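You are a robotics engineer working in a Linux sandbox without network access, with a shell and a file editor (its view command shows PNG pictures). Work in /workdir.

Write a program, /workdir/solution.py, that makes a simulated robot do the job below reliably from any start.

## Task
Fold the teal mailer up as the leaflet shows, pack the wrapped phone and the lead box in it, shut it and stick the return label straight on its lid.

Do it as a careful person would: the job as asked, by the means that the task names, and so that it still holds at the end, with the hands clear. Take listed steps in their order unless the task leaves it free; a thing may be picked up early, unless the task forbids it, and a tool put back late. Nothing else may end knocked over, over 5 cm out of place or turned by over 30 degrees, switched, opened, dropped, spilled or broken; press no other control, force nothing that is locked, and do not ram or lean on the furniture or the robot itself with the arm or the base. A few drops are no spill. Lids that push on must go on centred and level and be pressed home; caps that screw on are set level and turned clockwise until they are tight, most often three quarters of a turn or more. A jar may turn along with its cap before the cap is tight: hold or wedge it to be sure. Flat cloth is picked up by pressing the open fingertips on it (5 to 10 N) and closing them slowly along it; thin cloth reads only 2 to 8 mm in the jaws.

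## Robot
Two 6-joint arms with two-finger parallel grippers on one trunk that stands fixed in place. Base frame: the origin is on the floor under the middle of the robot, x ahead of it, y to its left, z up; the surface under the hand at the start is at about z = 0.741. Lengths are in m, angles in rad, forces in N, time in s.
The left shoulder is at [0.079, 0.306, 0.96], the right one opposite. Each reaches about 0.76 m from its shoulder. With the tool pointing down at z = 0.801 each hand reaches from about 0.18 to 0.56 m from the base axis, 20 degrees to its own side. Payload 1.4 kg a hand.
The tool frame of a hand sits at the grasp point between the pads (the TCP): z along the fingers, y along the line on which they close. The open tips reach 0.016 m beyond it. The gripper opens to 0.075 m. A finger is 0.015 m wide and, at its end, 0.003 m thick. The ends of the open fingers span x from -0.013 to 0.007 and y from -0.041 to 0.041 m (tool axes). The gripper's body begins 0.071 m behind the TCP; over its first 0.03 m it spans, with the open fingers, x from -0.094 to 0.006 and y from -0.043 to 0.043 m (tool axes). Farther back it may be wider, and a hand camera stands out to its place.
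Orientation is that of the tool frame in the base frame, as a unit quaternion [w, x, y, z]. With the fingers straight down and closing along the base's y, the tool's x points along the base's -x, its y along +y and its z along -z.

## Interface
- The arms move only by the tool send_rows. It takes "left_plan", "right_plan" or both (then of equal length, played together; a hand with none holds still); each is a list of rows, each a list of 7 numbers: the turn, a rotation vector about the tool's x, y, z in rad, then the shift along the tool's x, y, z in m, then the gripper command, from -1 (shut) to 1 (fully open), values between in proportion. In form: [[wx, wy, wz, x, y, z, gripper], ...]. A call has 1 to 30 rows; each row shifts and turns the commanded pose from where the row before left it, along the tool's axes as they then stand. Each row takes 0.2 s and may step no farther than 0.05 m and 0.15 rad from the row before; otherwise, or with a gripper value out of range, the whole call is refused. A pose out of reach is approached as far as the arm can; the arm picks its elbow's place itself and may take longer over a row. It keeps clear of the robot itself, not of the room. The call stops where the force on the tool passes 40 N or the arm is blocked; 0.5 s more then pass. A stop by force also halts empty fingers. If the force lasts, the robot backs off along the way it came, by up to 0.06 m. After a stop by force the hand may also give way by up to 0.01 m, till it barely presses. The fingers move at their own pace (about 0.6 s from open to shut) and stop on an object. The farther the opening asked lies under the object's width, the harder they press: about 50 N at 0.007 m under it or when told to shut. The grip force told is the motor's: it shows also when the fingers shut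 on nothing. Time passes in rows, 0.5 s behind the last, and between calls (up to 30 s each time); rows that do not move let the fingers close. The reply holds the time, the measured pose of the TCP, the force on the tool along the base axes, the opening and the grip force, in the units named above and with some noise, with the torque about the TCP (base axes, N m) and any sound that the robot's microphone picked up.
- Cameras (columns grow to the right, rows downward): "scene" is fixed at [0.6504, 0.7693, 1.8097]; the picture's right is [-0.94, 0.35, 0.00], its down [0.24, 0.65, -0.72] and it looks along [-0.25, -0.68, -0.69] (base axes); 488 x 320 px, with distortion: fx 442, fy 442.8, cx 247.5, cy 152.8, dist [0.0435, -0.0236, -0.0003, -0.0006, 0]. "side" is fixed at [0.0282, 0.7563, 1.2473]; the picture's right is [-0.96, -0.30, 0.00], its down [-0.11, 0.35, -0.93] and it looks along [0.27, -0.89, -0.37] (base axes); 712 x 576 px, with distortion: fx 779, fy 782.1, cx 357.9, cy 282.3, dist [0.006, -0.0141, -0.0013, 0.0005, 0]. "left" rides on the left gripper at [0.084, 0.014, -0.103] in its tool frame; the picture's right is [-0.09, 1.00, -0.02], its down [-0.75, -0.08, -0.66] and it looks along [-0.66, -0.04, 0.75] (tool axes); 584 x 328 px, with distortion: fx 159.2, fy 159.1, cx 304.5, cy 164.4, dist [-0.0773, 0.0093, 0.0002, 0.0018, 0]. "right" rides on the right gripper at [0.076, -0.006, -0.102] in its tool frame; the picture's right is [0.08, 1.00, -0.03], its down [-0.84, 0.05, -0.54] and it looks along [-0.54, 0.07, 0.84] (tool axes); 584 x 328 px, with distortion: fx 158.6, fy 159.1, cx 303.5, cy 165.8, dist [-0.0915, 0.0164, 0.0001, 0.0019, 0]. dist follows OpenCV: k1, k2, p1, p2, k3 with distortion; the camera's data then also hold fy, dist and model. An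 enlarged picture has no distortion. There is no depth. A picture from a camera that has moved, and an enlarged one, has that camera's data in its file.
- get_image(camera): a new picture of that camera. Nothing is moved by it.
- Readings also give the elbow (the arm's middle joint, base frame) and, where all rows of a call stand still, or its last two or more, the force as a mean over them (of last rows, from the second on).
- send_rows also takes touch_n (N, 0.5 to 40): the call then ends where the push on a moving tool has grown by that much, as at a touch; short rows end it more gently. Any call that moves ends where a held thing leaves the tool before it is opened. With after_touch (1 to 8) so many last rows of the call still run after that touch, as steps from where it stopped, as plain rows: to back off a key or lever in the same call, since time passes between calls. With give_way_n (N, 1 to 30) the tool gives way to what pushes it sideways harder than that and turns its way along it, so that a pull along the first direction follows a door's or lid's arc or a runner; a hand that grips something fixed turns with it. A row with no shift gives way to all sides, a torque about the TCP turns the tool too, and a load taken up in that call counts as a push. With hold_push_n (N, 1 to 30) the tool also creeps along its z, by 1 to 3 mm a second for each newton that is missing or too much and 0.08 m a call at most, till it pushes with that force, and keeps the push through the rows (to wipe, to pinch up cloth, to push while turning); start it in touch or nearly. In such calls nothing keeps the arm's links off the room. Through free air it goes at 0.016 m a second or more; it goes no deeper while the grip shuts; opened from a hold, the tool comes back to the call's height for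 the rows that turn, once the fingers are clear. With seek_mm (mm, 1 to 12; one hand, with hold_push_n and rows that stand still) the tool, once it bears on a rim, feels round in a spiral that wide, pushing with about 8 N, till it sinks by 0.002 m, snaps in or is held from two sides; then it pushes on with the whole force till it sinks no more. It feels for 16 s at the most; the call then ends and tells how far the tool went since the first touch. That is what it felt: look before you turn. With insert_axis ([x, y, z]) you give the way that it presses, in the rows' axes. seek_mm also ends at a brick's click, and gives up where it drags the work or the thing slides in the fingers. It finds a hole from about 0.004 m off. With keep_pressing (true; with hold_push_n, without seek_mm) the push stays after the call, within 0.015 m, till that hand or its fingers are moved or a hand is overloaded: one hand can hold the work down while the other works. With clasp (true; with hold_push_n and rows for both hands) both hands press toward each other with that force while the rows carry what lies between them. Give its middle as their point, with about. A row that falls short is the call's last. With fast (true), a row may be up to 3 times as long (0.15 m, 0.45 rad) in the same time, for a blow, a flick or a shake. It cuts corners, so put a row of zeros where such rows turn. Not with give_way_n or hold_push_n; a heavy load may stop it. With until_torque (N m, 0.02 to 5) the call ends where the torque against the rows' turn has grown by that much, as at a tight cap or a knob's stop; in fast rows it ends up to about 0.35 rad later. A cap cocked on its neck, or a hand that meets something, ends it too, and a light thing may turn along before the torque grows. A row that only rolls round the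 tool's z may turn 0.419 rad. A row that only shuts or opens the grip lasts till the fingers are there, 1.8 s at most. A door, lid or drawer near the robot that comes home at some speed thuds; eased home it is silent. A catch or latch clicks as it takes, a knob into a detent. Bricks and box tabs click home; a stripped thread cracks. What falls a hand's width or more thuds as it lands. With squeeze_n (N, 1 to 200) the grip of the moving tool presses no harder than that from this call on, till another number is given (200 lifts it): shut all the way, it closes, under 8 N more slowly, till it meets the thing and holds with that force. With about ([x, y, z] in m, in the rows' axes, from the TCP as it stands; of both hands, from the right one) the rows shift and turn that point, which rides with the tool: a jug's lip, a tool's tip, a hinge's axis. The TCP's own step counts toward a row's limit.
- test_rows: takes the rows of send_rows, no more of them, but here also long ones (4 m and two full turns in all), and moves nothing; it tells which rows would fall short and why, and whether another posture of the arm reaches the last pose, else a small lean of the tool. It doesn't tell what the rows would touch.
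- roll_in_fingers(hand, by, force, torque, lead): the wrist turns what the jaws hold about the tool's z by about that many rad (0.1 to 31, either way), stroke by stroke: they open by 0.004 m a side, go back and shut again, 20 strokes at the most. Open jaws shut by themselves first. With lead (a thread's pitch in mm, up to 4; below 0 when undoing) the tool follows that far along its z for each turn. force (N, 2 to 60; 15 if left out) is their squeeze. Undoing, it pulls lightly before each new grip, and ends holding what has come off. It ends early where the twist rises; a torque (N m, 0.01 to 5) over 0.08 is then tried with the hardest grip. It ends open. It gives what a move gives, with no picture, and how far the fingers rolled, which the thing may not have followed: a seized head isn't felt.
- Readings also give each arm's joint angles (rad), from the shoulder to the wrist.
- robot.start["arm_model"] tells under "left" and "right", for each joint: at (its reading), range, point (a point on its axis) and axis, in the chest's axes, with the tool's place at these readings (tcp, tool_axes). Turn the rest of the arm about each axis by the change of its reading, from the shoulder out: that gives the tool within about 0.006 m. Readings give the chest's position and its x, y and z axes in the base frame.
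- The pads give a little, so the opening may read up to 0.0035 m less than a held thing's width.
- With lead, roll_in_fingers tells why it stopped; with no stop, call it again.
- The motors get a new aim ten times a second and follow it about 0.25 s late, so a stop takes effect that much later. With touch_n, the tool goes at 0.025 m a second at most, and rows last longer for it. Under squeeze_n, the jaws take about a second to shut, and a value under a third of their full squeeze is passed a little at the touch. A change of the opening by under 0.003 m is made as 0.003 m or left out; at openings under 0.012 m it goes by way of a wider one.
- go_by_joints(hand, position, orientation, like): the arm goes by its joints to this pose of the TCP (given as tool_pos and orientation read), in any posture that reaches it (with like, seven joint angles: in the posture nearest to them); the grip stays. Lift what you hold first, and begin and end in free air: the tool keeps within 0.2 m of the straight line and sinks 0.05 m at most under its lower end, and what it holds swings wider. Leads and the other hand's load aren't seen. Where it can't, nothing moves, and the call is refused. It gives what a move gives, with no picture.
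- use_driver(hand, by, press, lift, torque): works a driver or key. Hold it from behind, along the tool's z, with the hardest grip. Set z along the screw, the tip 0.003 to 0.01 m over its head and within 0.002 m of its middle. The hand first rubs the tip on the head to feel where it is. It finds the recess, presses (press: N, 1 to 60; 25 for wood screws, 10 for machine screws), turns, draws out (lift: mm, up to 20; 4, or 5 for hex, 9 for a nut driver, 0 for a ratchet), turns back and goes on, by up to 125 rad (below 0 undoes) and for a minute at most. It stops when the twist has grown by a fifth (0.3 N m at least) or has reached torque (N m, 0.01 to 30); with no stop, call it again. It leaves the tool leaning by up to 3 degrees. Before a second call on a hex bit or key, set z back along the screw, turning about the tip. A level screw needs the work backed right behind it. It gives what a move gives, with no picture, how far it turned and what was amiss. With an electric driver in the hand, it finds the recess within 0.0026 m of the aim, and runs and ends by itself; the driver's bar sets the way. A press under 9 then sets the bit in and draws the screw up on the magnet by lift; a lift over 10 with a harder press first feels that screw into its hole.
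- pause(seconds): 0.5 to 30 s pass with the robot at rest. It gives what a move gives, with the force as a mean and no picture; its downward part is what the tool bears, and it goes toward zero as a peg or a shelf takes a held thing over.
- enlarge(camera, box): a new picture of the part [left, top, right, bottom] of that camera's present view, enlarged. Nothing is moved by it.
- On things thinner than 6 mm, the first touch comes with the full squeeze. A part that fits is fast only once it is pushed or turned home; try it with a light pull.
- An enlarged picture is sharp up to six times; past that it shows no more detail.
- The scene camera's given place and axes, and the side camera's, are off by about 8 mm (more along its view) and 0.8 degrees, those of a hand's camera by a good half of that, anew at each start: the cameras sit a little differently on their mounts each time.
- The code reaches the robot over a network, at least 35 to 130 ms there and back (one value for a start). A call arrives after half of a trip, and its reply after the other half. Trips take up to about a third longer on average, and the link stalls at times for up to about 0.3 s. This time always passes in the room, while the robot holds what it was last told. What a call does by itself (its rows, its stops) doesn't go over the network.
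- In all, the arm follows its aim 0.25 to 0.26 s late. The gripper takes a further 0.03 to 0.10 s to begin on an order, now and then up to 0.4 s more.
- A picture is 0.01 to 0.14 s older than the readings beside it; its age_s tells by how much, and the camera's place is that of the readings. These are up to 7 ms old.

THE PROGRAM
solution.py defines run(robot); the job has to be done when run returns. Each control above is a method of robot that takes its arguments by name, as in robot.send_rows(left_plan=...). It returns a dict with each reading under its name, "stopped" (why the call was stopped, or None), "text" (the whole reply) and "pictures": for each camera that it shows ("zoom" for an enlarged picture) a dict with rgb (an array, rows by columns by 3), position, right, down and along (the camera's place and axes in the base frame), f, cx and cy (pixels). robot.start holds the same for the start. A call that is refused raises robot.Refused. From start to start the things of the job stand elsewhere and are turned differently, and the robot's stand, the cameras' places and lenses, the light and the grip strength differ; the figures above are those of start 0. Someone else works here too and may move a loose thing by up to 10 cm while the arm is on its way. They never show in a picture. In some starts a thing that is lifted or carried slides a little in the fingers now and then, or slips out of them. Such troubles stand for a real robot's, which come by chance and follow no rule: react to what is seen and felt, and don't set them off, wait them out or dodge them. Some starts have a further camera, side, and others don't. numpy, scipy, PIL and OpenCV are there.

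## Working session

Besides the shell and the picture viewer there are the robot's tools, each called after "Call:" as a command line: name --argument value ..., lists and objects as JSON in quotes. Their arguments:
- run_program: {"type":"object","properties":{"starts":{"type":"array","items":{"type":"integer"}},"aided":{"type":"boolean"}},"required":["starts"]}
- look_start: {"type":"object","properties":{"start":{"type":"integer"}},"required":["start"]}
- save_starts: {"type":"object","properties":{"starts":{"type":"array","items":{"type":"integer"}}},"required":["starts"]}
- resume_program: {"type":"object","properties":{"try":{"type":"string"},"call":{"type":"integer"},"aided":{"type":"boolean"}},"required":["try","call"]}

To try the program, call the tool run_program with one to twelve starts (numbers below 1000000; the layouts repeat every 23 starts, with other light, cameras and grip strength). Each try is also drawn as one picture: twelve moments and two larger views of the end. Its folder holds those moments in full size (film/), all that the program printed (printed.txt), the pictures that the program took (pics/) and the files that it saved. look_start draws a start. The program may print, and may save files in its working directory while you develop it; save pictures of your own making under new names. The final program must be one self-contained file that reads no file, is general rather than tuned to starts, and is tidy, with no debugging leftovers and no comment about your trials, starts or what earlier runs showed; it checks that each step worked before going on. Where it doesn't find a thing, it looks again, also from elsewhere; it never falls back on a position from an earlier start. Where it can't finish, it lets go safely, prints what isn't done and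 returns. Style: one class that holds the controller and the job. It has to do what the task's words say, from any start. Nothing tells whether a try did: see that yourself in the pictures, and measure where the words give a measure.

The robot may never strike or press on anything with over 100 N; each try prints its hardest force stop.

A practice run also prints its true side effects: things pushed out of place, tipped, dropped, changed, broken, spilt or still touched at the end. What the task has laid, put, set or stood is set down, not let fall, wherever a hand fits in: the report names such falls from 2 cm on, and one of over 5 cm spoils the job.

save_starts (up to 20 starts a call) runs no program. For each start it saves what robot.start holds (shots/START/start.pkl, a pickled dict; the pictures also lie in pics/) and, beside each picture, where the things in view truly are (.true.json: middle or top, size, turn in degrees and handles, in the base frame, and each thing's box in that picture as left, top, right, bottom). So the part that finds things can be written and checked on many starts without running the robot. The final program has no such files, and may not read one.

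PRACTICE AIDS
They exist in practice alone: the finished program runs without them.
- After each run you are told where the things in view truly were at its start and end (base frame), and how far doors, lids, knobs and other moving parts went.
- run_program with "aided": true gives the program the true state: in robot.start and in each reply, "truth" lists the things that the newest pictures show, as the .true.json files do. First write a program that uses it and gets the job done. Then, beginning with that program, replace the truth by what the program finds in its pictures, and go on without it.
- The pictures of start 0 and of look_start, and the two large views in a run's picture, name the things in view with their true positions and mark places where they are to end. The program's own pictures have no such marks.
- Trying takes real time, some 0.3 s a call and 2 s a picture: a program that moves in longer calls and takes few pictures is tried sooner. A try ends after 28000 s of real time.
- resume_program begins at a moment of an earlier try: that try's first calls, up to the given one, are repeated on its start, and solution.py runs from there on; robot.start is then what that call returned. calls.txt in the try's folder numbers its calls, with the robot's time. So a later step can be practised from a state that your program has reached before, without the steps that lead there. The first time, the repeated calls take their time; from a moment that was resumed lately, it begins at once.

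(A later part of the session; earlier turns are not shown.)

Call:
run_program --starts '[8,10,12,19,20,1]' --aided true

```text
start 8: the program ran to its end; ended at 644 s after 398 calls; force stops 0; side effects: mailer right back ear is still touched; picture: runs/094_start8/film.png
truly, at the start (base frame, m): teal mailer middle [0.427, 0.056, 0.742], turned -88.0 degrees; wrapped phone middle [0.575, 0.261, 0.75], turned -164.0 degrees; teal mailer inside top [0.431, 0.057, 0.743], turned -88.0 degrees; lead box middle [0.397, 0.365, 0.751], turned -67.0 degrees; return label middle [0.566, -0.201, 0.816], turned -99.0 degrees; teal mailer left front ear middle [0.34, 0.166, 0.742], turned to -0.0 degrees (shut 90.0, open 0.0); teal mailer left inner wall middle [0.421, 0.238, 0.742], turned to 0.0 degrees (shut 90.0, open 0.0); teal mailer left wall top middle [0.422, 0.208, 0.742], turned to 0.0 degrees (shut 90.0, open 0.0); teal mailer left outer wall middle [0.423, 0.176, 0.742], turned to -0.0 degrees (shut 90.0, open 0.0); teal mailer right front ear middle [0.348, -0.06, 0.742], turned to -0.0 degrees (shut 90.0, open 0.0); teal mailer front wall middle [0.343, 0.053, 0.742], turned to 0.0 degrees (shut 90.0, open 0.0); teal mailer left back ear middle [0.506, 0.172, 0.742], turned to 0.0 degrees (shut 90.0, open 0.0); teal mailer right outer wall middle [0.432, -0.064, 0.742], turned to -0.0 degrees (shut 90.0, open 0.0); teal mailer right wall top middle [0.433, -0.095, 0.742], turned to 0.0 degrees (shut 90.0, open 0.0); teal mailer right inner wall middle [0.434, -0.126, 0.742], turned to 0.0 degrees (shut 90.0, open 0.0); teal mailer back wall middle [0.512, 0.06, 0.742], turned to -0.0 degrees (shut 90.0, open 0.0)
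truly, at the end (base frame, m): teal mailer middle [0.425, 0.099, 0.742], turned -91.0 degrees; wrapped phone middle [0.454, 0.422, 0.75], turned 90.0 degrees; teal mailer inside top [0.429, 0.099, 0.743], turned -91.0 degrees; lead box middle [0.354, 0.426, 0.751], turned 90.0 degrees; return label middle [0.566, -0.201, 0.816], turned -99.0 degrees; teal mailer right front ear middle [0.391, 0.01, 0.772], turned to 87.8 degrees (shut 90.0, open 0.0); teal mailer right outer wall middle [0.424, -0.021, 0.742], turned to 0.0 degrees (shut 90.0, open 0.0); teal mailer right back ear middle [0.459, 0.008, 0.772], turned to 84.4 degrees (shut 90.0, open 0.0); teal mailer right wall top middle [0.424, -0.052, 0.742], turned to 0.8 degrees (shut 90.0, open 0.0); teal mailer right inner wall middle [0.424, -0.083, 0.743], turned to 0.9 degrees (shut 90.0, open 0.0); teal mailer front wall middle [0.367, 0.1, 0.771], turned to 85.2 degrees (shut 90.0, open 0.0); teal mailer back wall middle [0.484, 0.099, 0.771], turned to 84.0 degrees (shut 90.0, open 0.0); teal mailer right lid wing middle [0.493, -0.006, 0.856], turned to -0.9 degrees (shut 90.0, open 0.0); teal mailer lid middle [0.494, 0.098, 0.855], turned to -0.5 degrees (shut 90.0, open 0.0); teal mailer left inner wall middle [0.427, 0.281, 0.743], turned to 0.2 degrees (shut 90.0, open 0.0); teal mailer left front ear middle [0.392, 0.191, 0.772], turned to 83.5 degrees (shut 90.0, open 0.0)
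truly, parts that move: teal mailer left front ear turns from 90 (shut) to 0 (open) degrees: -0 at the start, -20.6 to 147.4 on the way, 83.5 at the end; teal mailer left inner wall turns from 90 (shut) to 0 (open) degrees: 0 at the start, 0 to 0.2 on the way, 0.2 at the end; teal mailer left wall top turns from 90 (shut) to 0 (open) degrees: 0 at the start, 0 to 0.9 on the way, 0.8 at the end; teal mailer left outer wall turns from 90 (shut) to 0 (open) degrees: -0 at the start, -0 to 2 on the way, 0.1 at the end; teal mailer right front ear turns from 90 (shut) to 0 (open) degrees: -0 at the start, -20.6 to 152.9 on the way, 87.8 at the end; teal mailer front wall turns from 90 (shut) to 0 (open) degrees: 0 at the start, 0 to 146.7 on the way, 85.2 at the end; teal mailer left back ear turns from 90 (shut) to 0 (open) degrees: 0 at the start, -16 to 154.6 on the way, 88.2 at the end; teal mailer right outer wall turns from 90 (shut) to 0 (open) degrees: -0 at the start, -0 to 6.5 on the way, 0 at the end

start 10: the program ran to its end; ended at 1110 s after 697 calls; force stops 0; side effects: none; picture: runs/094_start10/film.png
truly, at the start (base frame, m): teal mailer middle [0.239, -0.046, 0.75], turned -109.0 degrees; wrapped phone middle [0.479, 0.112, 0.757], turned 96.0 degrees; teal mailer inside top [0.243, -0.047, 0.751], turned -109.0 degrees; lead box middle [0.39, 0.148, 0.759], turned -112.0 degrees; return label middle [0.481, -0.386, 0.824], turned -92.0 degrees; teal mailer left inner wall middle [0.3, 0.126, 0.75], turned to 0.0 degrees (shut 90.0, open 0.0); teal mailer left wall top middle [0.289, 0.097, 0.75], turned to 0.0 degrees (shut 90.0, open 0.0); teal mailer left outer wall middle [0.279, 0.068, 0.75], turned to -0.0 degrees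 (shut 90.0, open 0.0); teal mailer left back ear middle [0.355, 0.033, 0.75], turned to 0.0 degrees (shut 90.0, open 0.0); teal mailer right back ear middle [0.281, -0.18, 0.75], turned to 0.0 degrees (shut 90.0, open 0.0); teal mailer left front ear middle [0.198, 0.089, 0.75], turned to -0.0 degrees (shut 90.0, open 0.0); teal mailer back wall middle [0.32, -0.074, 0.75], turned to -0.0 degrees (shut 90.0, open 0.0); teal mailer right lid wing middle [0.366, -0.2, 0.75], turned to 0.0 degrees (shut 90.0, open 0.0); teal mailer right outer wall middle [0.2, -0.159, 0.75], turned to -0.0 degrees (shut 90.0, open 0.0); teal mailer lid middle [0.399, -0.101, 0.75], turned to -0.0 degrees (shut 90.0, open 0.0); teal mailer right wall top middle [0.189, -0.188, 0.75], turned to 0.0 degrees (shut 90.0, open 0.0)
truly, at the end (base frame, m): teal mailer middle [0.404, 0.077, 0.75], turned -93.0 degrees; wrapped phone middle [0.411, 0.078, 0.759], turned -95.0 degrees; teal mailer inside top [0.408, 0.076, 0.751], turned -93.0 degrees; lead box middle [0.409, 0.076, 0.778], turned -92.0 degrees; return label middle [0.404, 0.056, 0.807], turned -93.0 degrees; teal mailer right wall top middle [0.399, -0.012, 0.807], turned to 96.3 degrees (shut 90.0, open 0.0); teal mailer left wall top middle [0.409, 0.165, 0.808], turned to 88.3 degrees (shut 90.0, open 0.0); teal mailer left front ear middle [0.378, 0.167, 0.777], turned to 89.5 degrees (shut 90.0, open 0.0); teal mailer right outer wall middle [0.399, -0.014, 0.779], turned to 89.6 degrees (shut 90.0, open 0.0); teal mailer right lid wing middle [0.399, -0.006, 0.784], turned to 89.0 degrees (shut 90.0, open 0.0); teal mailer right inner wall middle [0.399, -0.009, 0.779], turned to 83.0 degrees (shut 90.0, open 0.0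); teal mailer left outer wall middle [0.409, 0.167, 0.779], turned to 89.6 degrees (shut 90.0, open 0.0); teal mailer left lid wing middle [0.408, 0.159, 0.784], turned to 89.3 degrees (shut 90.0, open 0.0); teal mailer left inner wall middle [0.409, 0.163, 0.779], turned to 91.6 degrees (shut 90.0, open 0.0); teal mailer right back ear middle [0.43, -0.014, 0.777], turned to 89.5 degrees (shut 90.0, open 0.0); teal mailer left back ear middle [0.44, 0.163, 0.777], turned to 89.5 degrees (shut 90.0, open 0.0)
truly, parts that move: teal mailer left inner wall turns from 90 (shut) to 0 (open) degrees: 0 at the start, -0.1 to 106.9 on the way, 91.6 at the end; teal mailer left wall top turns from 90 (shut) to 0 (open) degrees: 0 at the start, 0 to 100.8 on the way, 88.3 at the end; teal mailer left outer wall turns from 90 (shut) to 0 (open) degrees: -0 at the start, -0 to 90.3 on the way, 89.6 at the end; teal mailer left back ear turns from 90 (shut) to 0 (open) degrees: 0 at the start, -24.5 to 147.6 on the way, 89.5 at the end; teal mailer right back ear turns from 90 (shut) to 0 (open) degrees: 0 at the start, -11.4 to 148.8 on the way, 89.5 at the end; teal mailer left front ear turns from 90 (shut) to 0 (open) degrees: -0 at the start, -22.4 to 153.3 on the way, 89.5 at the end; teal mailer back wall turns from 90 (shut) to 0 (open) degrees: -0 at the start, -0 to 151.2 on the way, 90.8 at the end; teal mailer right lid wing turns from 90 (shut) to 0 (open) degrees: 0 at the start, -4.9 to 145.1 on the way, 89 at the end

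start 12: the program ran to its end; ended at 1076 s after 722 calls; force stops 0; side effects: return label is still touched; picture: runs/094_start12/film.png
truly, at the start (base frame, m): teal mailer middle [0.407, -0.17, 0.747], turned -101.0 degrees; wrapped phone middle [0.289, 0.092, 0.755], turned 88.0 degrees; teal mailer inside top [0.411, -0.171, 0.748], turned -101.0 degrees; lead box middle [0.562, 0.126, 0.756], turned -24.0 degrees; return label middle [0.534, -0.435, 0.821], turned -103.0 degrees; teal mailer right front ear middle [0.304, -0.265, 0.747], turned to -0.0 degrees (shut 90.0, open 0.0); teal mailer left front ear middle [0.347, -0.043, 0.747], turned to -0.0 degrees (shut 90.0, open 0.0); teal mailer right outer wall middle [0.385, -0.288, 0.747], turned to -0.0 degrees (shut 90.0, open 0.0); teal mailer right wall top middle [0.379, -0.319, 0.747], turned to 0.0 degrees (shut 90.0, open 0.0); teal mailer right inner wall middle [0.373, -0.349, 0.747], turned to 0.0 degrees (shut 90.0, open 0.0); teal mailer front wall middle [0.324, -0.154, 0.747], turned to 0.0 degrees (shut 90.0, open 0.0); teal mailer left wall top middle [0.436, -0.022, 0.747], turned to 0.0 degrees (shut 90.0, open 0.0); teal mailer left inner wall middle [0.442, 0.009, 0.747], turned to 0.0 degrees (shut 90.0, open 0.0); teal mailer left outer wall middle [0.43, -0.052, 0.747], turned to -0.0 degrees (shut 90.0, open 0.0); teal mailer right back ear middle [0.468, -0.297, 0.747], turned to 0.0 degrees (shut 90.0, open 0.0); teal mailer back wall middle [0.491, -0.186, 0.747], turned to -0.0 degrees (shut 90.0, open 0.0)
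truly, at the end (base frame, m): teal mailer middle [0.446, 0.073, 0.747], turned -96.0 degrees; wrapped phone middle [0.443, 0.078, 0.757], turned -97.0 degrees; teal mailer inside top [0.45, 0.072, 0.748], turned -96.0 degrees; lead box middle [0.442, 0.079, 0.775], turned 84.0 degrees; return label middle [0.461, -0.135, 0.976], turned 87.0 degrees; teal mailer right wall top middle [0.437, -0.015, 0.805], turned to 88.2 degrees (shut 90.0, open 0.0); teal mailer lid middle [0.447, 0.073, 0.803], turned to 91.5 degrees (shut 90.0, open 0.0); teal mailer right lid wing middle [0.437, -0.01, 0.781], turned to 88.3 degrees (shut 90.0, open 0.0); teal mailer right back ear middle [0.467, -0.019, 0.774], turned to 89.5 degrees (shut 90.0, open 0.0); teal mailer right inner wall middle [0.437, -0.013, 0.777], turned to 92.0 degrees (shut 90.0, open 0.0); teal mailer right outer wall middle [0.436, -0.018, 0.776], turned to 89.6 degrees (shut 90.0, open 0.0); teal mailer back wall middle [0.502, 0.067, 0.776], turned to 90.7 degrees (shut 90.0, open 0.0); teal mailer right front ear middle [0.405, -0.012, 0.775], turned to 89.5 degrees (shut 90.0, open 0.0); teal mailer left wall top middle [0.456, 0.161, 0.805], turned to 88.8 degrees (shut 90.0, open 0.0); teal mailer tuck flap middle [0.393, 0.079, 0.775], turned to 88.0 degrees (shut 90.0, open 0.0); teal mailer front wall middle [0.39, 0.079, 0.776], turned to 89.3 degrees (shut 90.0, open 0.0)
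truly, parts that move: teal mailer right front ear turns from 90 (shut) to 0 (open) degrees: -0 at the start, -27.6 to 145.3 on the way, 89.5 at the end; teal mailer left front ear turns from 90 (shut) to 0 (open) degrees: -0 at the start, -27.6 to 149.2 on the way, 89.5 at the end; teal mailer right outer wall turns from 90 (shut) to 0 (open) degrees: -0 at the start, -0 to 90.4 on the way, 89.6 at the end; teal mailer right wall top turns from 90 (shut) to 0 (open) degrees: 0 at the start, 0 to 100.8 on the way, 88.2 at the end; teal mailer right inner wall turns from 90 (shut) to 0 (open) degrees: 0 at the start, 0 to 107.9 on the way, 92 at the end; teal mailer front wall turns from 90 (shut) to 0 (open) degrees: 0 at the start, 0 to 149.2 on the way, 89.3 at the end; teal mailer left wall top turns from 90 (shut) to 0 (open) degrees: 0 at the start, 0 to 100.6 on the way, 88.8 at the end; teal mailer left inner wall turns from 90 (shut) to 0 (open) degrees: 0 at the start, 0 to 107.3 on the way, 91.3 at the end

start 19: the program ran to its end; ended at 1125 s after 735 calls; force stops 0; side effects: wrapped phone was let fall 4 cm into its place; picture: runs/094_start19/film.png
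truly, at the start (base frame, m): teal mailer middle [0.451, -0.035, 0.749], turned -102.0 degrees; wrapped phone middle [0.607, 0.134, 0.757], turned -123.0 degrees; teal mailer inside top [0.455, -0.035, 0.75], turned -102.0 degrees; lead box middle [0.342, 0.175, 0.757], turned -96.0 degrees; return label middle [0.564, -0.318, 0.823], turned -109.0 degrees; teal mailer left front ear middle [0.392, 0.093, 0.749], turned to -0.0 degrees (shut 90.0, open 0.0); teal mailer right front ear middle [0.346, -0.128, 0.749], turned to -0.0 degrees (shut 90.0, open 0.0); teal mailer front wall middle [0.368, -0.017, 0.749], turned to 0.0 degrees (shut 90.0, open 0.0); teal mailer right wall top middle [0.42, -0.183, 0.749], turned to -0.0 degrees (shut 90.0, open 0.0); teal mailer right outer wall middle [0.426, -0.152, 0.749], turned to -0.0 degrees (shut 90.0, open 0.0); teal mailer right inner wall middle [0.413, -0.213, 0.749], turned to -0.0 degrees (shut 90.0, open 0.0); teal mailer left outer wall middle [0.475, 0.083, 0.749], turned to -0.0 degrees (shut 90.0, open 0.0); teal mailer left wall top middle [0.482, 0.113, 0.749], turned to -0.0 degrees (shut 90.0, open 0.0); teal mailer left inner wall middle [0.488, 0.144, 0.749], turned to -0.0 degrees (shut 90.0, open 0.0); teal mailer right back ear middle [0.509, -0.162, 0.749], turned to 0.0 degrees (shut 90.0, open 0.0); teal mailer left back ear middle [0.556, 0.059, 0.749], turned to -0.0 degrees (shut 90.0, open 0.0)
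truly, at the end (base frame, m): teal mailer middle [0.56, 0.035, 0.749], turned -129.0 degrees; wrapped phone middle [0.538, 0.049, 0.758], turned 51.0 degrees; teal mailer inside top [0.564, 0.032, 0.75], turned -129.0 degrees; lead box middle [0.582, 0.012, 0.759], turned 51.0 degrees; return label middle [0.564, -0.318, 0.823], turned -109.0 degrees; teal mailer right wall top middle [0.505, -0.034, 0.807], turned to 88.2 degrees (shut 90.0, open 0.0); teal mailer right front ear middle [0.48, -0.014, 0.776], turned to 89.5 degrees (shut 90.0, open 0.0); teal mailer right lid wing middle [0.542, -0.084, 0.863], turned to -1.0 degrees (shut 90.0, open 0.0); teal mailer right outer wall middle [0.503, -0.036, 0.778], turned to 89.6 degrees (shut 90.0, open 0.0); teal mailer right inner wall middle [0.506, -0.032, 0.778], turned to 91.9 degrees (shut 90.0, open 0.0); teal mailer right back ear middle [0.529, -0.054, 0.777], turned to 89.5 degrees (shut 90.0, open 0.0); teal mailer left front ear middle [0.592, 0.124, 0.776], turned to 89.5 degrees (shut 90.0, open 0.0); teal mailer front wall middle [0.517, 0.07, 0.777], turned to 89.4 degrees (shut 90.0, open 0.0); teal mailer left wall top middle [0.616, 0.104, 0.807], turned to 88.4 degrees (shut 90.0, open 0.0); teal mailer tuck flap middle [0.6, 0.003, 0.939], turned to 32.1 degrees (shut 90.0, open 0.0); teal mailer left outer wall middle [0.618, 0.106, 0.778], turned to 89.6 degrees (shut 90.0, open 0.0)
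truly, parts that move: teal mailer left front ear turns from 90 (shut) to 0 (open) degrees: -0 at the start, -27.7 to 154.2 on the way, 89.5 at the end; teal mailer right front ear turns from 90 (shut) to 0 (open) degrees: -0 at the start, -27.7 to 145.6 on the way, 89.5 at the end; teal mailer front wall turns from 90 (shut) to 0 (open) degrees: 0 at the start, 0 to 149.8 on the way, 89.4 at the end; teal mailer right wall top turns from 90 (shut) to 0 (open) degrees: -0 at the start, -0 to 100.7 on the way, 88.2 at the end; teal mailer right outer wall turns from 90 (shut) to 0 (open) degrees: -0 at the start, -0 to 90.4 on the way, 89.6 at the end; teal mailer right inner wall turns from 90 (shut) to 0 (open) degrees: -0 at the start, -0 to 108.3 on the way, 91.9 at the end; teal mailer left outer wall turns from 90 (shut) to 0 (open) degrees: -0 at the start, -1 to 90.4 on the way, 89.6 at the end; teal mailer left wall top turns from 90 (shut) to 0 (open) degrees: -0 at the start, -0 to 100.6 on the way, 88.4 at the end

start 20: the program ran to its end; ended at 1192 s after 768 calls; force stops 0; side effects: none; picture: runs/094_start20/film.png
truly, at the start (base frame, m): teal mailer middle [0.253, -0.022, 0.741], turned -91.0 degrees; wrapped phone middle [0.479, 0.209, 0.748], turned 27.0 degrees; teal mailer inside top [0.257, -0.022, 0.742], turned -91.0 degrees; lead box middle [0.288, 0.254, 0.75], turned 178.0 degrees; return label middle [0.376, -0.322, 0.815], turned -71.0 degrees; teal mailer left inner wall middle [0.257, 0.161, 0.741], turned to 0.0 degrees (shut 90.0, open 0.0); teal mailer left back ear middle [0.339, 0.09, 0.741], turned to 0.0 degrees (shut 90.0, open 0.0); teal mailer right back ear middle [0.334, -0.136, 0.741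], turned to 0.0 degrees (shut 90.0, open 0.0); teal mailer left wall top middle [0.256, 0.13, 0.741], turned to 0.0 degrees (shut 90.0, open 0.0); teal mailer right outer wall middle [0.251, -0.142, 0.741], turned to -0.0 degrees (shut 90.0, open 0.0); teal mailer right wall top middle [0.25, -0.173, 0.741], turned to 0.0 degrees (shut 90.0, open 0.0); teal mailer left outer wall middle [0.255, 0.098, 0.741], turned to -0.0 degrees (shut 90.0, open 0.0); teal mailer left lid wing middle [0.426, 0.079, 0.741], turned to 0.0 degrees (shut 90.0, open 0.0); teal mailer right inner wall middle [0.25, -0.204, 0.741], turned to 0.0 degrees (shut 90.0, open 0.0); teal mailer back wall middle [0.338, -0.023, 0.741], turned to -0.0 degrees (shut 90.0, open 0.0); teal mailer right lid wing middle [0.422, -0.129, 0.741], turned to 0.0 degrees (shut 90.0, open 0.0)
truly, at the end (base frame, m): teal mailer middle [0.425, 0.093, 0.741], turned -91.0 degrees; wrapped phone middle [0.428, 0.097, 0.75], turned 88.0 degrees; teal mailer inside top [0.429, 0.093, 0.742], turned -91.0 degrees; lead box middle [0.424, 0.093, 0.769], turned 90.0 degrees; return label middle [0.376, -0.322, 0.815], turned -71.0 degrees; teal mailer lid middle [0.426, 0.093, 0.797], turned to 91.5 degrees (shut 90.0, open 0.0); teal mailer right wall top middle [0.424, 0.005, 0.799], turned to 88.1 degrees (shut 90.0, open 0.0); teal mailer front wall middle [0.369, 0.094, 0.77], turned to 89.3 degrees (shut 90.0, open 0.0); teal mailer tuck flap middle [0.371, 0.094, 0.769], turned to 88.0 degrees (shut 90.0, open 0.0); teal mailer right lid wing middle [0.423, 0.011, 0.775], turned to 90.7 degrees (shut 90.0, open 0.0); teal mailer right front ear middle [0.392, 0.005, 0.769], turned to 89.5 degrees (shut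 90.0, open 0.0); teal mailer right inner wall middle [0.424, 0.007, 0.771], turned to 92.0 degrees (shut 90.0, open 0.0); teal mailer right outer wall middle [0.424, 0.002, 0.77], turned to 89.6 degrees (shut 90.0, open 0.0); teal mailer right back ear middle [0.455, 0.004, 0.768], turned to 89.5 degrees (shut 90.0, open 0.0); teal mailer back wall middle [0.481, 0.092, 0.77], turned to 90.7 degrees (shut 90.0, open 0.0); teal mailer left wall top middle [0.427, 0.182, 0.799], turned to 88.4 degrees (shut 90.0, open 0.0)
truly, parts that move: teal mailer left inner wall turns from 90 (shut) to 0 (open) degrees: 0 at the start, 0 to 102 on the way, 91.7 at the end; teal mailer left back ear turns from 90 (shut) to 0 (open) degrees: 0 at the start, -17.1 to 144.6 on the way, 89.5 at the end; teal mailer right back ear turns from 90 (shut) to 0 (open) degrees: 0 at the start, -7.5 to 149.2 on the way, 89.5 at the end; teal mailer left wall top turns from 90 (shut) to 0 (open) degrees: 0 at the start, 0 to 100.7 on the way, 88.4 at the end; teal mailer right outer wall turns from 90 (shut) to 0 (open) degrees: -0 at the start, -0 to 90.4 on the way, 89.6 at the end; teal mailer right wall top turns from 90 (shut) to 0 (open) degrees: 0 at the start, 0 to 100.6 on the way, 88.1 at the end; teal mailer left outer wall turns from 90 (shut) to 0 (open) degrees: -0 at the start, -0 to 90.3 on the way, 89.6 at the end; teal mailer left lid wing turns from 90 (shut) to 0 (open) degrees: 0 at the start, -24.4 to 161.7 on the way, 92.6 at the end

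start 1: the program ran to its end; ended at 1101 s after 695 calls; force stops 0; side effects: return label is still touched; picture: runs/094_start1/film.png
truly, at the start (base frame, m): teal mailer middle [0.42, -0.058, 0.734], turned -49.0 degrees; wrapped phone middle [0.592, 0.211, 0.743], turned -107.0 degrees; teal mailer inside top [0.423, -0.055, 0.735], turned -49.0 degrees; lead box middle [0.364, 0.282, 0.744], turned 158.0 degrees; return label middle [0.577, -0.269, 0.808], turned -122.0 degrees; teal mailer left lid wing middle [0.481, 0.133, 0.734], turned to 0.0 degrees (shut 90.0, open 0.0); teal mailer left back ear middle [0.409, 0.082, 0.734], turned to 0.0 degrees (shut 90.0, open 0.0); teal mailer left inner wall middle [0.301, 0.08, 0.734], turned to -0.0 degrees (shut 90.0, open 0.0); teal mailer left wall top middle [0.321, 0.057, 0.734], turned to -0.0 degrees (shut 90.0, open 0.0); teal mailer left outer wall middle [0.342, 0.033, 0.734], turned to 0.0 degrees (shut 90.0, open 0.0); teal mailer front wall middle [0.356, -0.113, 0.734], turned to -0.0 degrees (shut 90.0, open 0.0); teal mailer left front ear middle [0.283, -0.027, 0.734], turned to 0.0 degrees (shut 90.0, open 0.0); teal mailer right front ear middle [0.431, -0.198, 0.734], turned to -0.0 degrees (shut 90.0, open 0.0); teal mailer lid middle [0.548, 0.053, 0.734], turned to 0.0 degrees (shut 90.0, open 0.0); teal mailer back wall middle [0.485, -0.002, 0.734], turned to -0.0 degrees (shut 90.0, open 0.0); teal mailer tuck flap middle [0.609, 0.106, 0.734], turned to -0.0 degrees (shut 90.0, open 0.0)
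truly, at the end (base frame, m): teal mailer middle [0.457, 0.098, 0.734], turned -95.0 degrees; wrapped phone middle [0.455, 0.101, 0.743], turned -96.0 degrees; teal mailer inside top [0.461, 0.098, 0.735], turned -95.0 degrees; lead box middle [0.451, 0.099, 0.763], turned -95.0 degrees; return label middle [0.453, -0.127, 0.962], turned 89.0 degrees; teal mailer right wall top middle [0.449, 0.01, 0.792], turned to 89.0 degrees (shut 90.0, open 0.0); teal mailer lid middle [0.457, 0.098, 0.79], turned to 91.5 degrees (shut 90.0, open 0.0); teal mailer right lid wing middle [0.449, 0.015, 0.768], turned to 88.1 degrees (shut 90.0, open 0.0); teal mailer right back ear middle [0.48, 0.007, 0.761], turned to 89.5 degrees (shut 90.0, open 0.0); teal mailer right inner wall middle [0.449, 0.012, 0.764], turned to 91.1 degrees (shut 90.0, open 0.0); teal mailer right outer wall middle [0.449, 0.008, 0.763], turned to 89.6 degrees (shut 90.0, open 0.0); teal mailer back wall middle [0.512, 0.093, 0.763], turned to 90.7 degrees (shut 90.0, open 0.0); teal mailer right front ear middle [0.417, 0.013, 0.762], turned to 89.5 degrees (shut 90.0, open 0.0); teal mailer left wall top middle [0.465, 0.187, 0.792], turned to 89.9 degrees (shut 90.0, open 0.0); teal mailer tuck flap middle [0.403, 0.103, 0.762], turned to 88.0 degrees (shut 90.0, open 0.0); teal mailer front wall middle [0.401, 0.103, 0.763], turned to 89.3 degrees (shut 90.0, open 0.0)
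truly, parts that move: teal mailer left lid wing turns from 90 (shut) to 0 (open) degrees: 0 at the start, -27.1 to 155.5 on the way, 89.5 at the end; teal mailer left back ear turns from 90 (shut) to 0 (open) degrees: 0 at the start, -16.7 to 139.9 on the way, 89.5 at the end; teal mailer left inner wall turns from 90 (shut) to 0 (open) degrees: -0 at the start, -0 to 106.3 on the way, 90.2 at the end; teal mailer left wall top turns from 90 (shut) to 0 (open) degrees: -0 at the start, -0 to 100.6 on the way, 89.9 at the end; teal mailer left outer wall turns from 90 (shut) to 0 (open) degrees: 0 at the start, 0 to 90.4 on the way, 89.6 at the end; teal mailer front wall turns from 90 (shut) to 0 (open) degrees: -0 at the start, -0 to 150.3 on the way, 89.3 at the end; teal mailer left front ear turns from 90 (shut) to 0 (open) degrees: 0 at the start, -27.8 to 154.3 on the way, 89.5 at the end; teal mailer right front ear turns from 90 (shut) to 0 (open) degrees: -0 at the start, -27.8 to 147.4 on the way, 89.5 at the end
```

```bash
cd /workdir; dev/S '094_start{10,12,20,1}' lid zzz . 200; for s in 10 12 20 1; do dev/S 094_start$s lid zzz . 220; done
```

```text
# 094_start{10,12,20,1}
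# 094_start10
[644] found 0.80 label err (1.7,-1.7,0.2) -0.6 
[644] grip (30, 90) 15 30
[668] hanging 0.78 [8.4 1.5] -1.1 gap 0.4 label (26,9,96) 0 tilt 37 [0.819, 0.874] lid (-1,0,61) 85.5
[674] pressed label (20,3,63) 0 tilt 2 [0.806, 0.821] lid (0,-1,55) 91.0
[694] look 341 0.36 [410.  76.] -93.8 fw=88 bw=90 l=91 rW=82(89)
[696] end 0.80 [20.6  3.7] 0.7 label (20,4,57) 1 tilt 2 [0.805, 0.809] lid (-1,3,55) 91.4
# 094_start12
[643] found 0.80 label err (1.8,1.0,0.2) 0.6 
[643] grip (-15, 90) 20 10
  !! call 654 t1028 ['right_plan']  right hand short: row 12 (row 12: the arm would meet the other arm; short by 0.016 m and 0.0 rad)
  !! call 655 t1029 ['right_plan']  right hand short: row 1 (row 1: the arm would meet the other arm; short by 0.037 m and 0.017 rad)
  !! call 656 t1030 ['right_plan']  right hand short: row 1 (row 1: the arm would meet the other arm; short by 0.046 m and 0.052 rad)
[664] hanging 0.18 [ 2.7 -7.1] 2.4 gap 0.4 label (112,23,90) -2 tilt 28 [0.816, 0.857] lid (3,1,56) 91.5
  !! call 666 t1036 ['right_plan']  right hand short: row 3 (row 3: the arm would meet the other arm; short by 0.047 m and 0.0 rad)
  !! call 667 t1037 ['right_plan']  right hand short: row 1 (row 1: the arm would meet the other arm; short by 0.028 m and 0.017 rad)
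  !! call 668 t1038 ['right_plan']  right hand short: row 1 (row 1: the arm would meet the other arm; short by 0.012 m and 0.052 rad)
[668] astray right True [  4.2 -98.9 -82.7]
[668] refused it found no way there; nothing moved
  !! call 669 t1039 ['right_plan']  right hand short: row 1 (row 1: the arm would meet the other arm; short by 0.044 m and 0.035 rad)
  !! call 670 t1040 ['right_plan']  right hand short: row 1 (row 1: the arm would meet the other arm; short by 0.032 m and 0.087 rad)
  !! call 671 t1040 ['right_plan']  right hand short: row 1 (row 1: the arm would meet the other arm; short by 0.013 m and 0.105 rad)
  !! call 672 t1041 ['right_plan']  right hand short: row 1 (row 1: the arm would meet the other arm; short by 0.016 m and 0.122 rad)
[678] astray right True [ 17.3 -35.5 -89.3]
[720] FAILED Unfinished("a place is out of the left arm's reach") [('stick_label', 1547), ('<genexpr>', 1547), ('take_label', 1519), ('find_label', 1496), ('survey', 887), ('fly', 560), ('move', 404), ('move_both', 1698)
# 094_start20
[653] found 1.00 label err (0.2,0.7,0.2) 0.6 
[653] grip (30, -90) 10 30
  !! call 654 t1051 ['right_plan']  right hand short: row 19 (row 19: the arm would meet the robot's body; short by 0.014 m and 0.017 rad)
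  !! call 655 t1052 ['right_plan']  right hand short: row 1 (row 1: the arm would meet the robot's body; short by 0.025 m and 0.017 rad)
  !! call 656 t1053 ['right_plan']  right hand short: row 1 (row 1: the arm would meet the robot's body; short by 0.008 m and 0.035 rad)
  !! call 657 t1054 ['right_plan']  right hand short: row 1 (row 1: the arm would meet the robot's body; short by 0.007 m and 0.035 rad)
[672] astray right True [-3.8 -3.5 53. ]
[680] hanging 0.06 [-2.5 -7.5] -13.0 gap 0.0 label (417,-40,74) 20 [0.814, 0.816] lid (1,2,56) 91.5
[682] astray right False [ -5.3  -5.7 -16.8]
[696] found 1.00 label err (0.5,0.4,0.2) 0.5 
[696] grip (30, -90) 10 30
  !! call 697 t1108 ['right_plan']  right hand short: row 20 (row 20: the arm would meet the robot's body; short by 0.014 m and 0.017 rad)
  !! call 698 t1108 ['right_plan']  right hand short: row 1 (row 1: the arm would meet the robot's body; short by 0.025 m and 0.017 rad)
  !! call 699 t1109 ['right_plan']  right hand short: row 1 (row 1: the arm would meet the robot's body; short by 0.007 m and 0.035 rad)
  !! call 700 t1110 ['right_plan']  right hand short: row 1 (row 1: the arm would meet the robot's body; short by 0.008 m and 0.017 rad)
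[714] astray right True [ 0.4 -2.1 56. ]
[723] hanging 0.06 [ 2.  -8.8] -14.8 gap 0.0 label (417,-40,74) 20 [0.814, 0.816] lid (1,2,56) 91.5
[725] astray right False [ -5.   -5.1 -16.9]
[739] found 1.00 label err (0.3,0.6,0.2) 0.5 
[739] grip (30, -90) 10 30
  !! call 740 t1161 ['right_plan']  right hand short: row 20 (row 20: the arm would meet the robot's body; short by 0.014 m and 0.017 rad)
  !! call 741 t1162 ['right_plan']  right hand short: row 1 (row 1: the arm would meet the robot's body; short by 0.026 m and 0.017 rad)
  !! call 742 t1162 ['right_plan']  right hand short: row 1 (row 1: the arm would meet the robot's body; short by 0.008 m and 0.035 rad)
  !! call 743 t1163 ['right_plan']  right hand short: row 1 (row 1: the arm would meet the robot's body; short by 0.009 m and 0.035 rad)
[757] astray right True [ 2.8 -1.  55.7]
[766] hanging 0.09 [-0.7 -8.8] -15.1 gap 0.4 label (417,-40,74) 20 [0.814, 0.816] lid (1,2,56) 91.5
[767] FAILED Unfinished('the return label could not be taken from its feeder') [('stick_label', 1549)]
# 094_start1
[606] found 0.96 label err (0.7,-2.6,0.2) -0.1 
[606] grip (0, 90) 10 15
  !! call 621 t1042 ['right_plan']  right hand short: row 3 (row 3: the arm would meet the other arm; short by 0.019 m and 0.035 rad)
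  !! call 622 t1043 ['right_plan']  right hand short: row 1 (row 1: the arm would meet the other arm; short by 0.039 m and 0.052 rad)
  !! call 623 t1044 ['right_plan']  right hand short: row 1 (row 1: the arm would meet the other arm; short by 0.039 m and 0.07 rad)
  !! call 624 t1045 ['right_plan']  right hand short: row 1 (row 1: the arm would meet the other arm; short by 0.038 m and 0.07 rad)
  !! call 625 t1046 ['right_plan']  right hand short: row 1 (row 1: the arm would meet the other arm; short by 0.039 m and 0.052 rad)
  !! call 626 t1046 ['right_plan']  right hand short: row 1 (row 1: the arm would meet the other arm; short by 0.04 m and 0.07 rad)
  !! call 627 t1047 ['right_plan']  right hand short: row 1 (row 1: the arm would meet the other arm; short by 0.04 m and 0.07 rad)
  !! call 628 t1048 ['right_plan']  right hand short: row 1 (row 1: the arm would meet the other arm; short by 0.041 m and 0.07 rad)
  !! call 629 t1049 ['right_plan']  right hand short: row 1 (row 1: the arm would meet the other arm; short by 0.019 m and 0.017 rad)
  !! call 630 t1050 ['right_plan']  right hand short: row 1 (row 1: the arm would meet the other arm; short by 0.02 m and 0.017 rad)
  !! call 631 t1051 ['right_plan']  right hand short: row 1 (row 1: the arm would meet the other arm; short by 0.009 m and 0.017 rad)
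  !! call 633 t1053 ['right_plan']  right hand short: row 1 (row 1: the arm would meet the other arm; short by 0.012 m and 0.017 rad)
[639] hanging 0.10 [  4.1 -11.4] -15.8 gap 0.4 label (299,115,136) -23 tilt 21 [0.855, 0.886] lid (3,-3,56) 91.5
[641] astray right True [  74.7 -281.6   59.9]
[641] refused it found no way there; nothing moved
  !! call 642 t1060 ['right_plan']  right hand short: row 4 (row 4: the arm would meet the other arm; short by 0.029 m and 0.052 rad)
  !! call 643 t1060 ['right_plan']  right hand short: row 1 (row 1: the arm would meet the other arm; short by 0.037 m and 0.122 rad)
  !! call 644 t1061 ['right_plan']  right hand short: row 1 (row 1: the arm would meet the other arm; short by 0.018 m and 0.122 rad)
  !! call 645 t1064 ['right_plan']  the right forearm leant on something, up to 10 N
[650] astray right True [ 11.6 -41.7  -7.9]
[692] astray left False [  4.3  -4.3 -10.7]
[693] FAILED Unfinished("a place is out of the left arm's reach") [('stick_label', 1547), ('<genexpr>', 1547), ('take_label', 1519), ('find_label', 1496), ('survey', 887), ('fly', 560), ('move', 404), ('move_both', 1698)sed: can't read /workdir/runs/094_start{10,12,20,1}/out.txt: No such file or directory
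```

```bash
cd /workdir; dev/S 094_start8 ears zzz . 200; dev/S 094_start19 sr zzz . 220
```

```text
# 094_start8
[318] look 268 0.62 [435.  98.] -89.9 fw=87(89) bw=62(61)
[324]  (3,0,0) yaw -0 fw=89 bw=92 rbe=90
[324] drawn r (89.6,19.3,32.0) miss (1,0,2) F (-0,1,6) gap 1.5 
[337] look 466 0.54 [434.  98.] -90.3 fw=86 bw=81
[344] set 13.0 r (87.9,10.2,12.8) miss (-1,1,-0) F (-1,-0,-2) gap 12.7 fw=85 bw=82 lfe=84 rfe=88 rbe=84
[347] look 271 0.64 [435.  98.] -90.4 fw=91(92) bw=90(90) rbe=82(90)
[354] set 10.0 r (88.9,8.3,10.0) miss (-0,-1,-0) F (0,0,-3) gap 12.7 fw=85 bw=83 lfe=84 rfe=88 rbe=83
[357] look 281 0.67 [435.  97.] -91.2 fw=91(92) bw=89(89) rbe=82(90)
[364] set 7.0 r (87.5,5.4,5.6) miss (-2,-4,-1) F (-3,3,-1) gap 12.7 fw=85 bw=82 lfe=84 rfe=88 rbe=84
[367] look 286 0.67 [435.  96.] -91.0 fw=85(86) bw=82(82)
[374] set 10.0 r (88.4,7.8,9.5) miss (-1,-1,-0) F (-3,2,-2) gap 12.7 fw=85 bw=80 lfe=84 rfe=88 rbe=84
[377] look 275 0.65 [435.  97.] -91.2 fw=91(92) bw=87(87) rbe=82(90)
[384] set 7.0 r (88.3,10.0,7.5) miss (-1,1,1) F (-3,2,-2) gap 12.7 fw=85 bw=81 lfe=84 rfe=88 rbe=85
[387] look 283 0.66 [434.  97.] -91.6 fw=85(86) bw=81(82)
[392] set 10.0 r (86.4,9.4,10.5) miss (-3,0,0) F (-1,0,-1) gap 12.6 fw=85 bw=80 lfe=84 lbe=88 rfe=88 rbe=86
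[395] look 285 0.67 [432.  97.] -90.7 fw=91(92) bw=87(87) rbe=82(90)
[397] FAILED Unfinished('the front and back walls could not be held square') [('sl', 1608), ('insist', 1576), ('fold_side', 1358), ('take_side', 1345)]
# 094_start19
[484] grasp wrapped phone [  0.    0.  -12.    3.1   0.    0. ] 57.8
[514] things retu (558,-314) 162 err (2,1) 1 wrap (469,398) 92 err (2,4) -0 lead (364,408) 90 err (-1,8) 0
[518] look 362 0.43 [454.  86.] -93.7 err [5. 1.] -0.7 fw=89 bw=90
[530] grasp wrapped phone [  0.    0.  -12.    3.1   0.    0. ] 57.8
[541] things retu (558,-314) 162 err (2,1) 1 wrap (478,66) -97 err (3,-3) -0 lead (364,408) 90 err (-1,8) 0
[546] look 355 0.43 [504.  69.] -97.7 err [4. 2.] 0.3 fw=89 bw=90
[556] grasp lead box [  0.    0.  -15.    3.1   0.    0. ] 41.6
[611] things retu (558,-314) 162 err (2,1) 1 wrap (478,66) -97 err (3,-3) -0 lead (533,61) 82 err (12,-0) -1
[615] look 340 0.41 [505.  69.] -98.1 err [5. 2.] -0.1 fw=89 bw=90
  !! call 620 t964 ['left_plan']  the left forearm leant on something, up to 7 N
  !! call 621 t965 ['left_plan']  the left forearm leant on something, up to 7 N
  !! call 622 t966 ['left_plan']  the left forearm leant on something, up to 8 N
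  !! call 623 t968 ['left_plan']  the left forearm leant on something, up to 9 N
  !! call 624 t968 ['left_plan']  the left forearm leant on something, up to 8 N
  !! call 625 t970 ['left_plan']  the left forearm leant on something, up to 7 N
[627] grasp lead box [  0.    0.  -15.    0.    3.1   0. ] 28.7
[642] things retu (558,-314) 162 err (2,1) 1 wrap (478,66) -97 err (-32,3) 16 lead (570,43) 67 err (5,0) -0
[646] look 376 0.46 [538.  60.] -112.5 fw=89(89) bw=90
  !! call 653 t1010 ['left_plan']  the left forearm leant on something, up to 7 N
  !! call 654 t1012 ['left_plan']  the left forearm leant on something, up to 7 N
  !! call 655 t1012 ['left_plan']  the left forearm leant on something, up to 7 N
  !! call 656 t1014 ['left_plan']  the left forearm leant on something, up to 7 N
  !! call 657 t1018 ['left_plan']  the left forearm leant on something, up to 7 N
  !! call 658 t1019 []  the left forearm leant on something, up to 7 N
[658] grasp lead box [  0.    0.  -11.7  -0.   -3.1   0.3] 26.1
  !! call 659 t1020 ['left_plan']  the left forearm leant on something, up to 11 N
  !! call 660 t1022 ['left_plan']  the left forearm leant on something, up to 8 N
[673] things retu (558,-314) 162 err (2,1) 1 wrap (478,66) -97 err (-58,22) 14 lead (598,25) 69 err (6,-0) 0
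[677] look 372 0.45 [562.  43.] -111.4 fw=89 bw=90
  !! call 681 t1057 ['left_plan']  the left forearm leant on something, up to 11 N
[693] things retu (558,-314) 162 err (2,1) 1 wrap (478,66) -97 err (6,-29) 13 lead (532,76) 70 err (5,-0) -0
[697] look 206 0.39 [499.  92.] -109.7 fw=89 bw=90
[715] grasp lead box [  0.    0.  -11.7  -0.    2.9  -0.3] 26.4
[730] things retu (558,-314) 162 err (2,1) 1 wrap (478,66) -97 err (-53,14) 32 lead (581,15) 51 err (7,0) 0
[734] look 344 0.45 [557.  39.] -128.6 err [5. 1.] 0.4 fw=89(89) bw=90 tf=0(32)
[734] FAILED Unfinished('the lead box could not be laid in the mailer') [('pack', 1629)]
```

View /workdir/runs/094_start10/film.png

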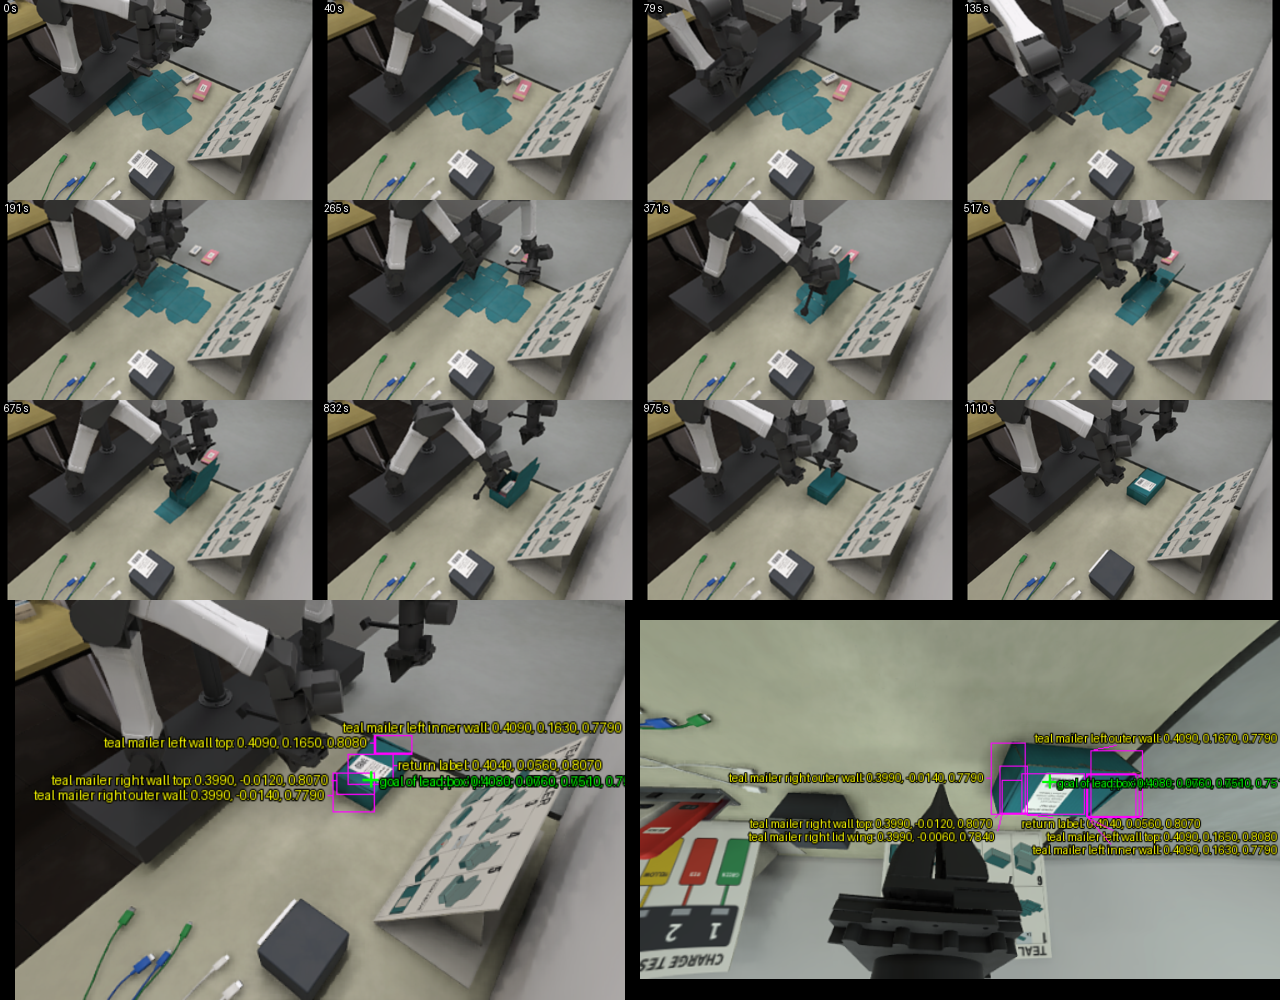

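```bash
cd /workdir; grep -n "things" runs/094_start19/out.txt | cut -c1-200 | head -5; sed -n '/checkpoint sl/,/\[556/p' runs/094_start19/out.txt | cut -c1-220 | tail -14; sed -n '484,492p;526,546p' runs/094_start19/calls.txt | cut -c1-160; ls runs/094_start19/ runs/094_start19/film | head -60 | tr '\n' ' '
```

```text
9:[135 t152 c6] things retu (558,-314) 162 err (2,1) 1 wrap (602,140) 58 err (3,4) 1 lead (364,408) 90 err (-1,8) 0
11:[154 t179 c7] things retu (558,-314) 162 err (2,1) 1 wrap (463,406) 90 err (-1,9) 0 lead (364,408) 90 err (-1,8) 0
64:[514 t819 c20] things retu (558,-314) 162 err (2,1) 1 wrap (469,398) 92 err (2,4) -0 lead (364,408) 90 err (-1,8) 0
67:[541 t864 c22] things retu (558,-314) 162 err (2,1) 1 wrap (478,66) -97 err (3,-3) -0 lead (364,408) 90 err (-1,8) 0
70:[611 t946 c24] things retu (558,-314) 162 err (2,1) 1 wrap (478,66) -97 err (3,-3) -0 lead (533,61) 82 err (12,-0) -1
  !! call 452 t740 ['right_plan'] STOP stopped in row 4 (right hand): the held thing left the tool
  !! call 456 t747 ['right_plan']  heard: click, click
[460 t747 c18]  (2,2,0) yaw 0 tilt 0 fw=88 rfe=90 row=90 rwt=88 riw=92
[460 t747 c18] down r (88.1,-7.6,7.9) miss (-3,-6,-10) rot 2 F (-3,1,10) gap 6.6 
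[474 t766 c19] look 369 0.45 [446.  91.] -89.9 err [2. 3.] 0.1 tilt 0 fw=86 bw=89
[475 t768 c19] == checkpoint sr call 475
[484 t784 c20] grasp wrapped phone [  0.    0.  -12.    3.1   0.    0. ] 57.8
  !! call 485 t786 ['left_plan'] STOP stopped in row 6 (left hand): the held thing left the tool
[514 t819 c20] things retu (558,-314) 162 err (2,1) 1 wrap (469,398) 92 err (2,4) -0 lead (364,408) 90 err (-1,8) 0
[518 t825 c21] look 362 0.43 [454.  86.] -93.7 err [5. 1.] -0.7 tilt 0 fw=89 bw=90
[530 t844 c21] grasp wrapped phone [  0.    0.  -12.    3.1   0.    0. ] 57.8
[541 t864 c22] things retu (558,-314) 162 err (2,1) 1 wrap (478,66) -97 err (3,-3) -0 lead (364,408) 90 err (-1,8) 0
[546 t872 c22] look 355 0.43 [504.  69.] -97.7 err [4. 2.] 0.3 tilt 0 fw=89 bw=90
[556 t890 c23] grasp lead box [  0.    0.  -15.    3.1   0.    0. ] 41.6
484 783.6 s pause
485 786.2 s send_rows
486 792.9 s send_rows
487 794.3 s send_rows
488 795.6 s send_rows
489 797.4 s send_rows
490 798.5 s send_rows
491 799.6 s send_rows
492 805.9 s send_rows
526 838.5 s send_rows
527 839.5 s send_rows
528 841.0 s send_rows
529 842.9 s send_rows
530 844.0 s pause
531 850.7 s send_rows
532 853.0 s send_rows
533 854.0 s send_rows
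534 855.1 s send_rows
535 856.1 s send_rows
536 857.4 s send_rows
537 859.7 s send_rows
538 860.7 s send_rows
539 862.6 s send_rows
540 863.8 s send_rows
541 864.0 s enlarge
542 865.0 s send_rows
543 869.1 s send_rows
544 871.6 s send_rows
545 871.7 s enlarge
546 871.9 s enlarge
runs/094_start19/: calls.txt ck_calibrate.pkl ck_ears.pkl ck_fail.pkl ck_fold_back.pkl ck_fold_front.pkl ck_make_room.pkl ck_sl.pkl ck_sr.pkl film film.png lag.txt look0159.pkl look0168.pkl look0177.pkl look0225.pkl look0234.pkl look0251.pkl look0272.pkl look0287.pkl look0295.pkl look0304.pkl look0327.pkl look0336.pkl look0358.pkl look0366.pkl look0385.pkl look0395.pkl look0429.pkl look0440.pkl look0474.pkl look0518.pkl look0546.pkl look0615.pkl look0646.pkl look0677.pkl look0697.pkl look0734.pkl out.txt pics printed.txt s0371.png s0402.png s0412.png s0447.png s0457.png solution.py  runs/094_start19/film: 00_0s.png 01_33s.png 02_77s.png 03_119s.png 04_167s.png 05_263s.png 06_366s.png 07_572s.png 08_671s.png 09_786s.png 
```

```bash
cd /workdir; grep -h -A1 "\] set " runs/09[34]*/out.txt | grep -v '^--' | sed 's/ t[0-9]* c[0-9]*\]/]/; s/miss.*gap [0-9.]*//; s/look.*tilt [0-9]*//; s/ [lr][fb]e=[-0-9()]*//g' | paste - - | cut -c1-170
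```

```text
[360] set 13.0 r (88.9,9.6,12.5)  fw=85 bw=82	[363]  fw=91(92) bw=87(88)
[370] set 10.0 r (90.7,6.8,5.9)  fw=85 bw=85	[373]  fw=86(87) bw=86(86)
[413] set 9.0 l (88.9,8.9,8.8)  fw=87 bw=87 low=90 lwt=89 liw=91	[416]  fw=86(87) bw=86(87)
[356] set 13.0 r (89.0,11.2,14.2)  fw=88 bw=81	[359]  fw=86(88) bw=92(92)
[364] set 10.0 r (88.4,9.0,9.5)  fw=87 bw=84	[367]  fw=89(90) bw=87(88)
[407] set 9.0 l (89.3,9.8,9.1)  fw=90 bw=88 low=90 lwt=90 liw=90	[410]  fw=89(90) bw=87(88)
[382] set 13.0 r (89.0,9.6,12.3)  fw=85 bw=82	[385]  fw=91(92) bw=88(88)
[392] set 10.0 r (89.0,8.0,9.6)  fw=85 bw=85	[395]  fw=88(89) bw=89(89)
[439] set 9.0 l (90.2,9.2,8.3)  fw=88 bw=89 low=90 lwt=88 liw=92	[442]  fw=87(88) bw=89(89)
[376] set 13.0 r (92.0,7.3,10.7)  fw=86 bw=83	[379]  fw=89(90) bw=92(92)
[386] set 10.0 r (87.8,11.2,9.3)  fw=86 bw=83	[389]  fw=89(90) bw=90(90)
[396] set 7.0 r (88.0,8.0,7.3)  fw=86 bw=83	[399]  fw=85(86) bw=88(88)
[441] set 9.0 l (90.8,10.4,8.7)  fw=87 bw=88 low=90 lwt=89 liw=92	[444]  fw=87(87) bw=88(88)
[392] set 13.0 r (87.2,9.6,10.9)  fw=87 bw=83	[395]  fw=86(87) bw=89(90)
[437] set 9.0 l (89.2,8.2,7.7)  fw=87 bw=89 low=90 lwt=88 liw=92	[440]  fw=86(87) bw=89(89)
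[389] set 13.0 r (88.2,10.8,13.5)  fw=86 bw=80	[392]  fw=91(92) bw=85(86)
[399] set 10.0 r (88.8,9.4,10.7)  fw=86 bw=83	[402]  fw=89(90) bw=88(88)
[452] set 9.0 l (88.0,11.0,9.7)  fw=90 bw=88 low=90 lwt=88 liw=92	[455]  fw=89(90) bw=88(88)
[344] set 13.0 r (87.9,10.2,12.8)  fw=85 bw=82	[347]  fw=91(92) bw=90(90)
[354] set 10.0 r (88.9,8.3,10.0)  fw=85 bw=83	[357]  fw=91(92) bw=89(89)
[364] set 7.0 r (87.5,5.4,5.6)  fw=85 bw=82	[367]  fw=85(86) bw=82(82)
[374] set 10.0 r (88.4,7.8,9.5)  fw=85 bw=80	[377]  fw=91(92) bw=87(87)
[384] set 7.0 r (88.3,10.0,7.5)  fw=85 bw=81	[387]  fw=85(86) bw=81(82)
[392] set 10.0 r (86.4,9.4,10.5)  fw=85 bw=80	[395]  fw=91(92) bw=87(87)
```

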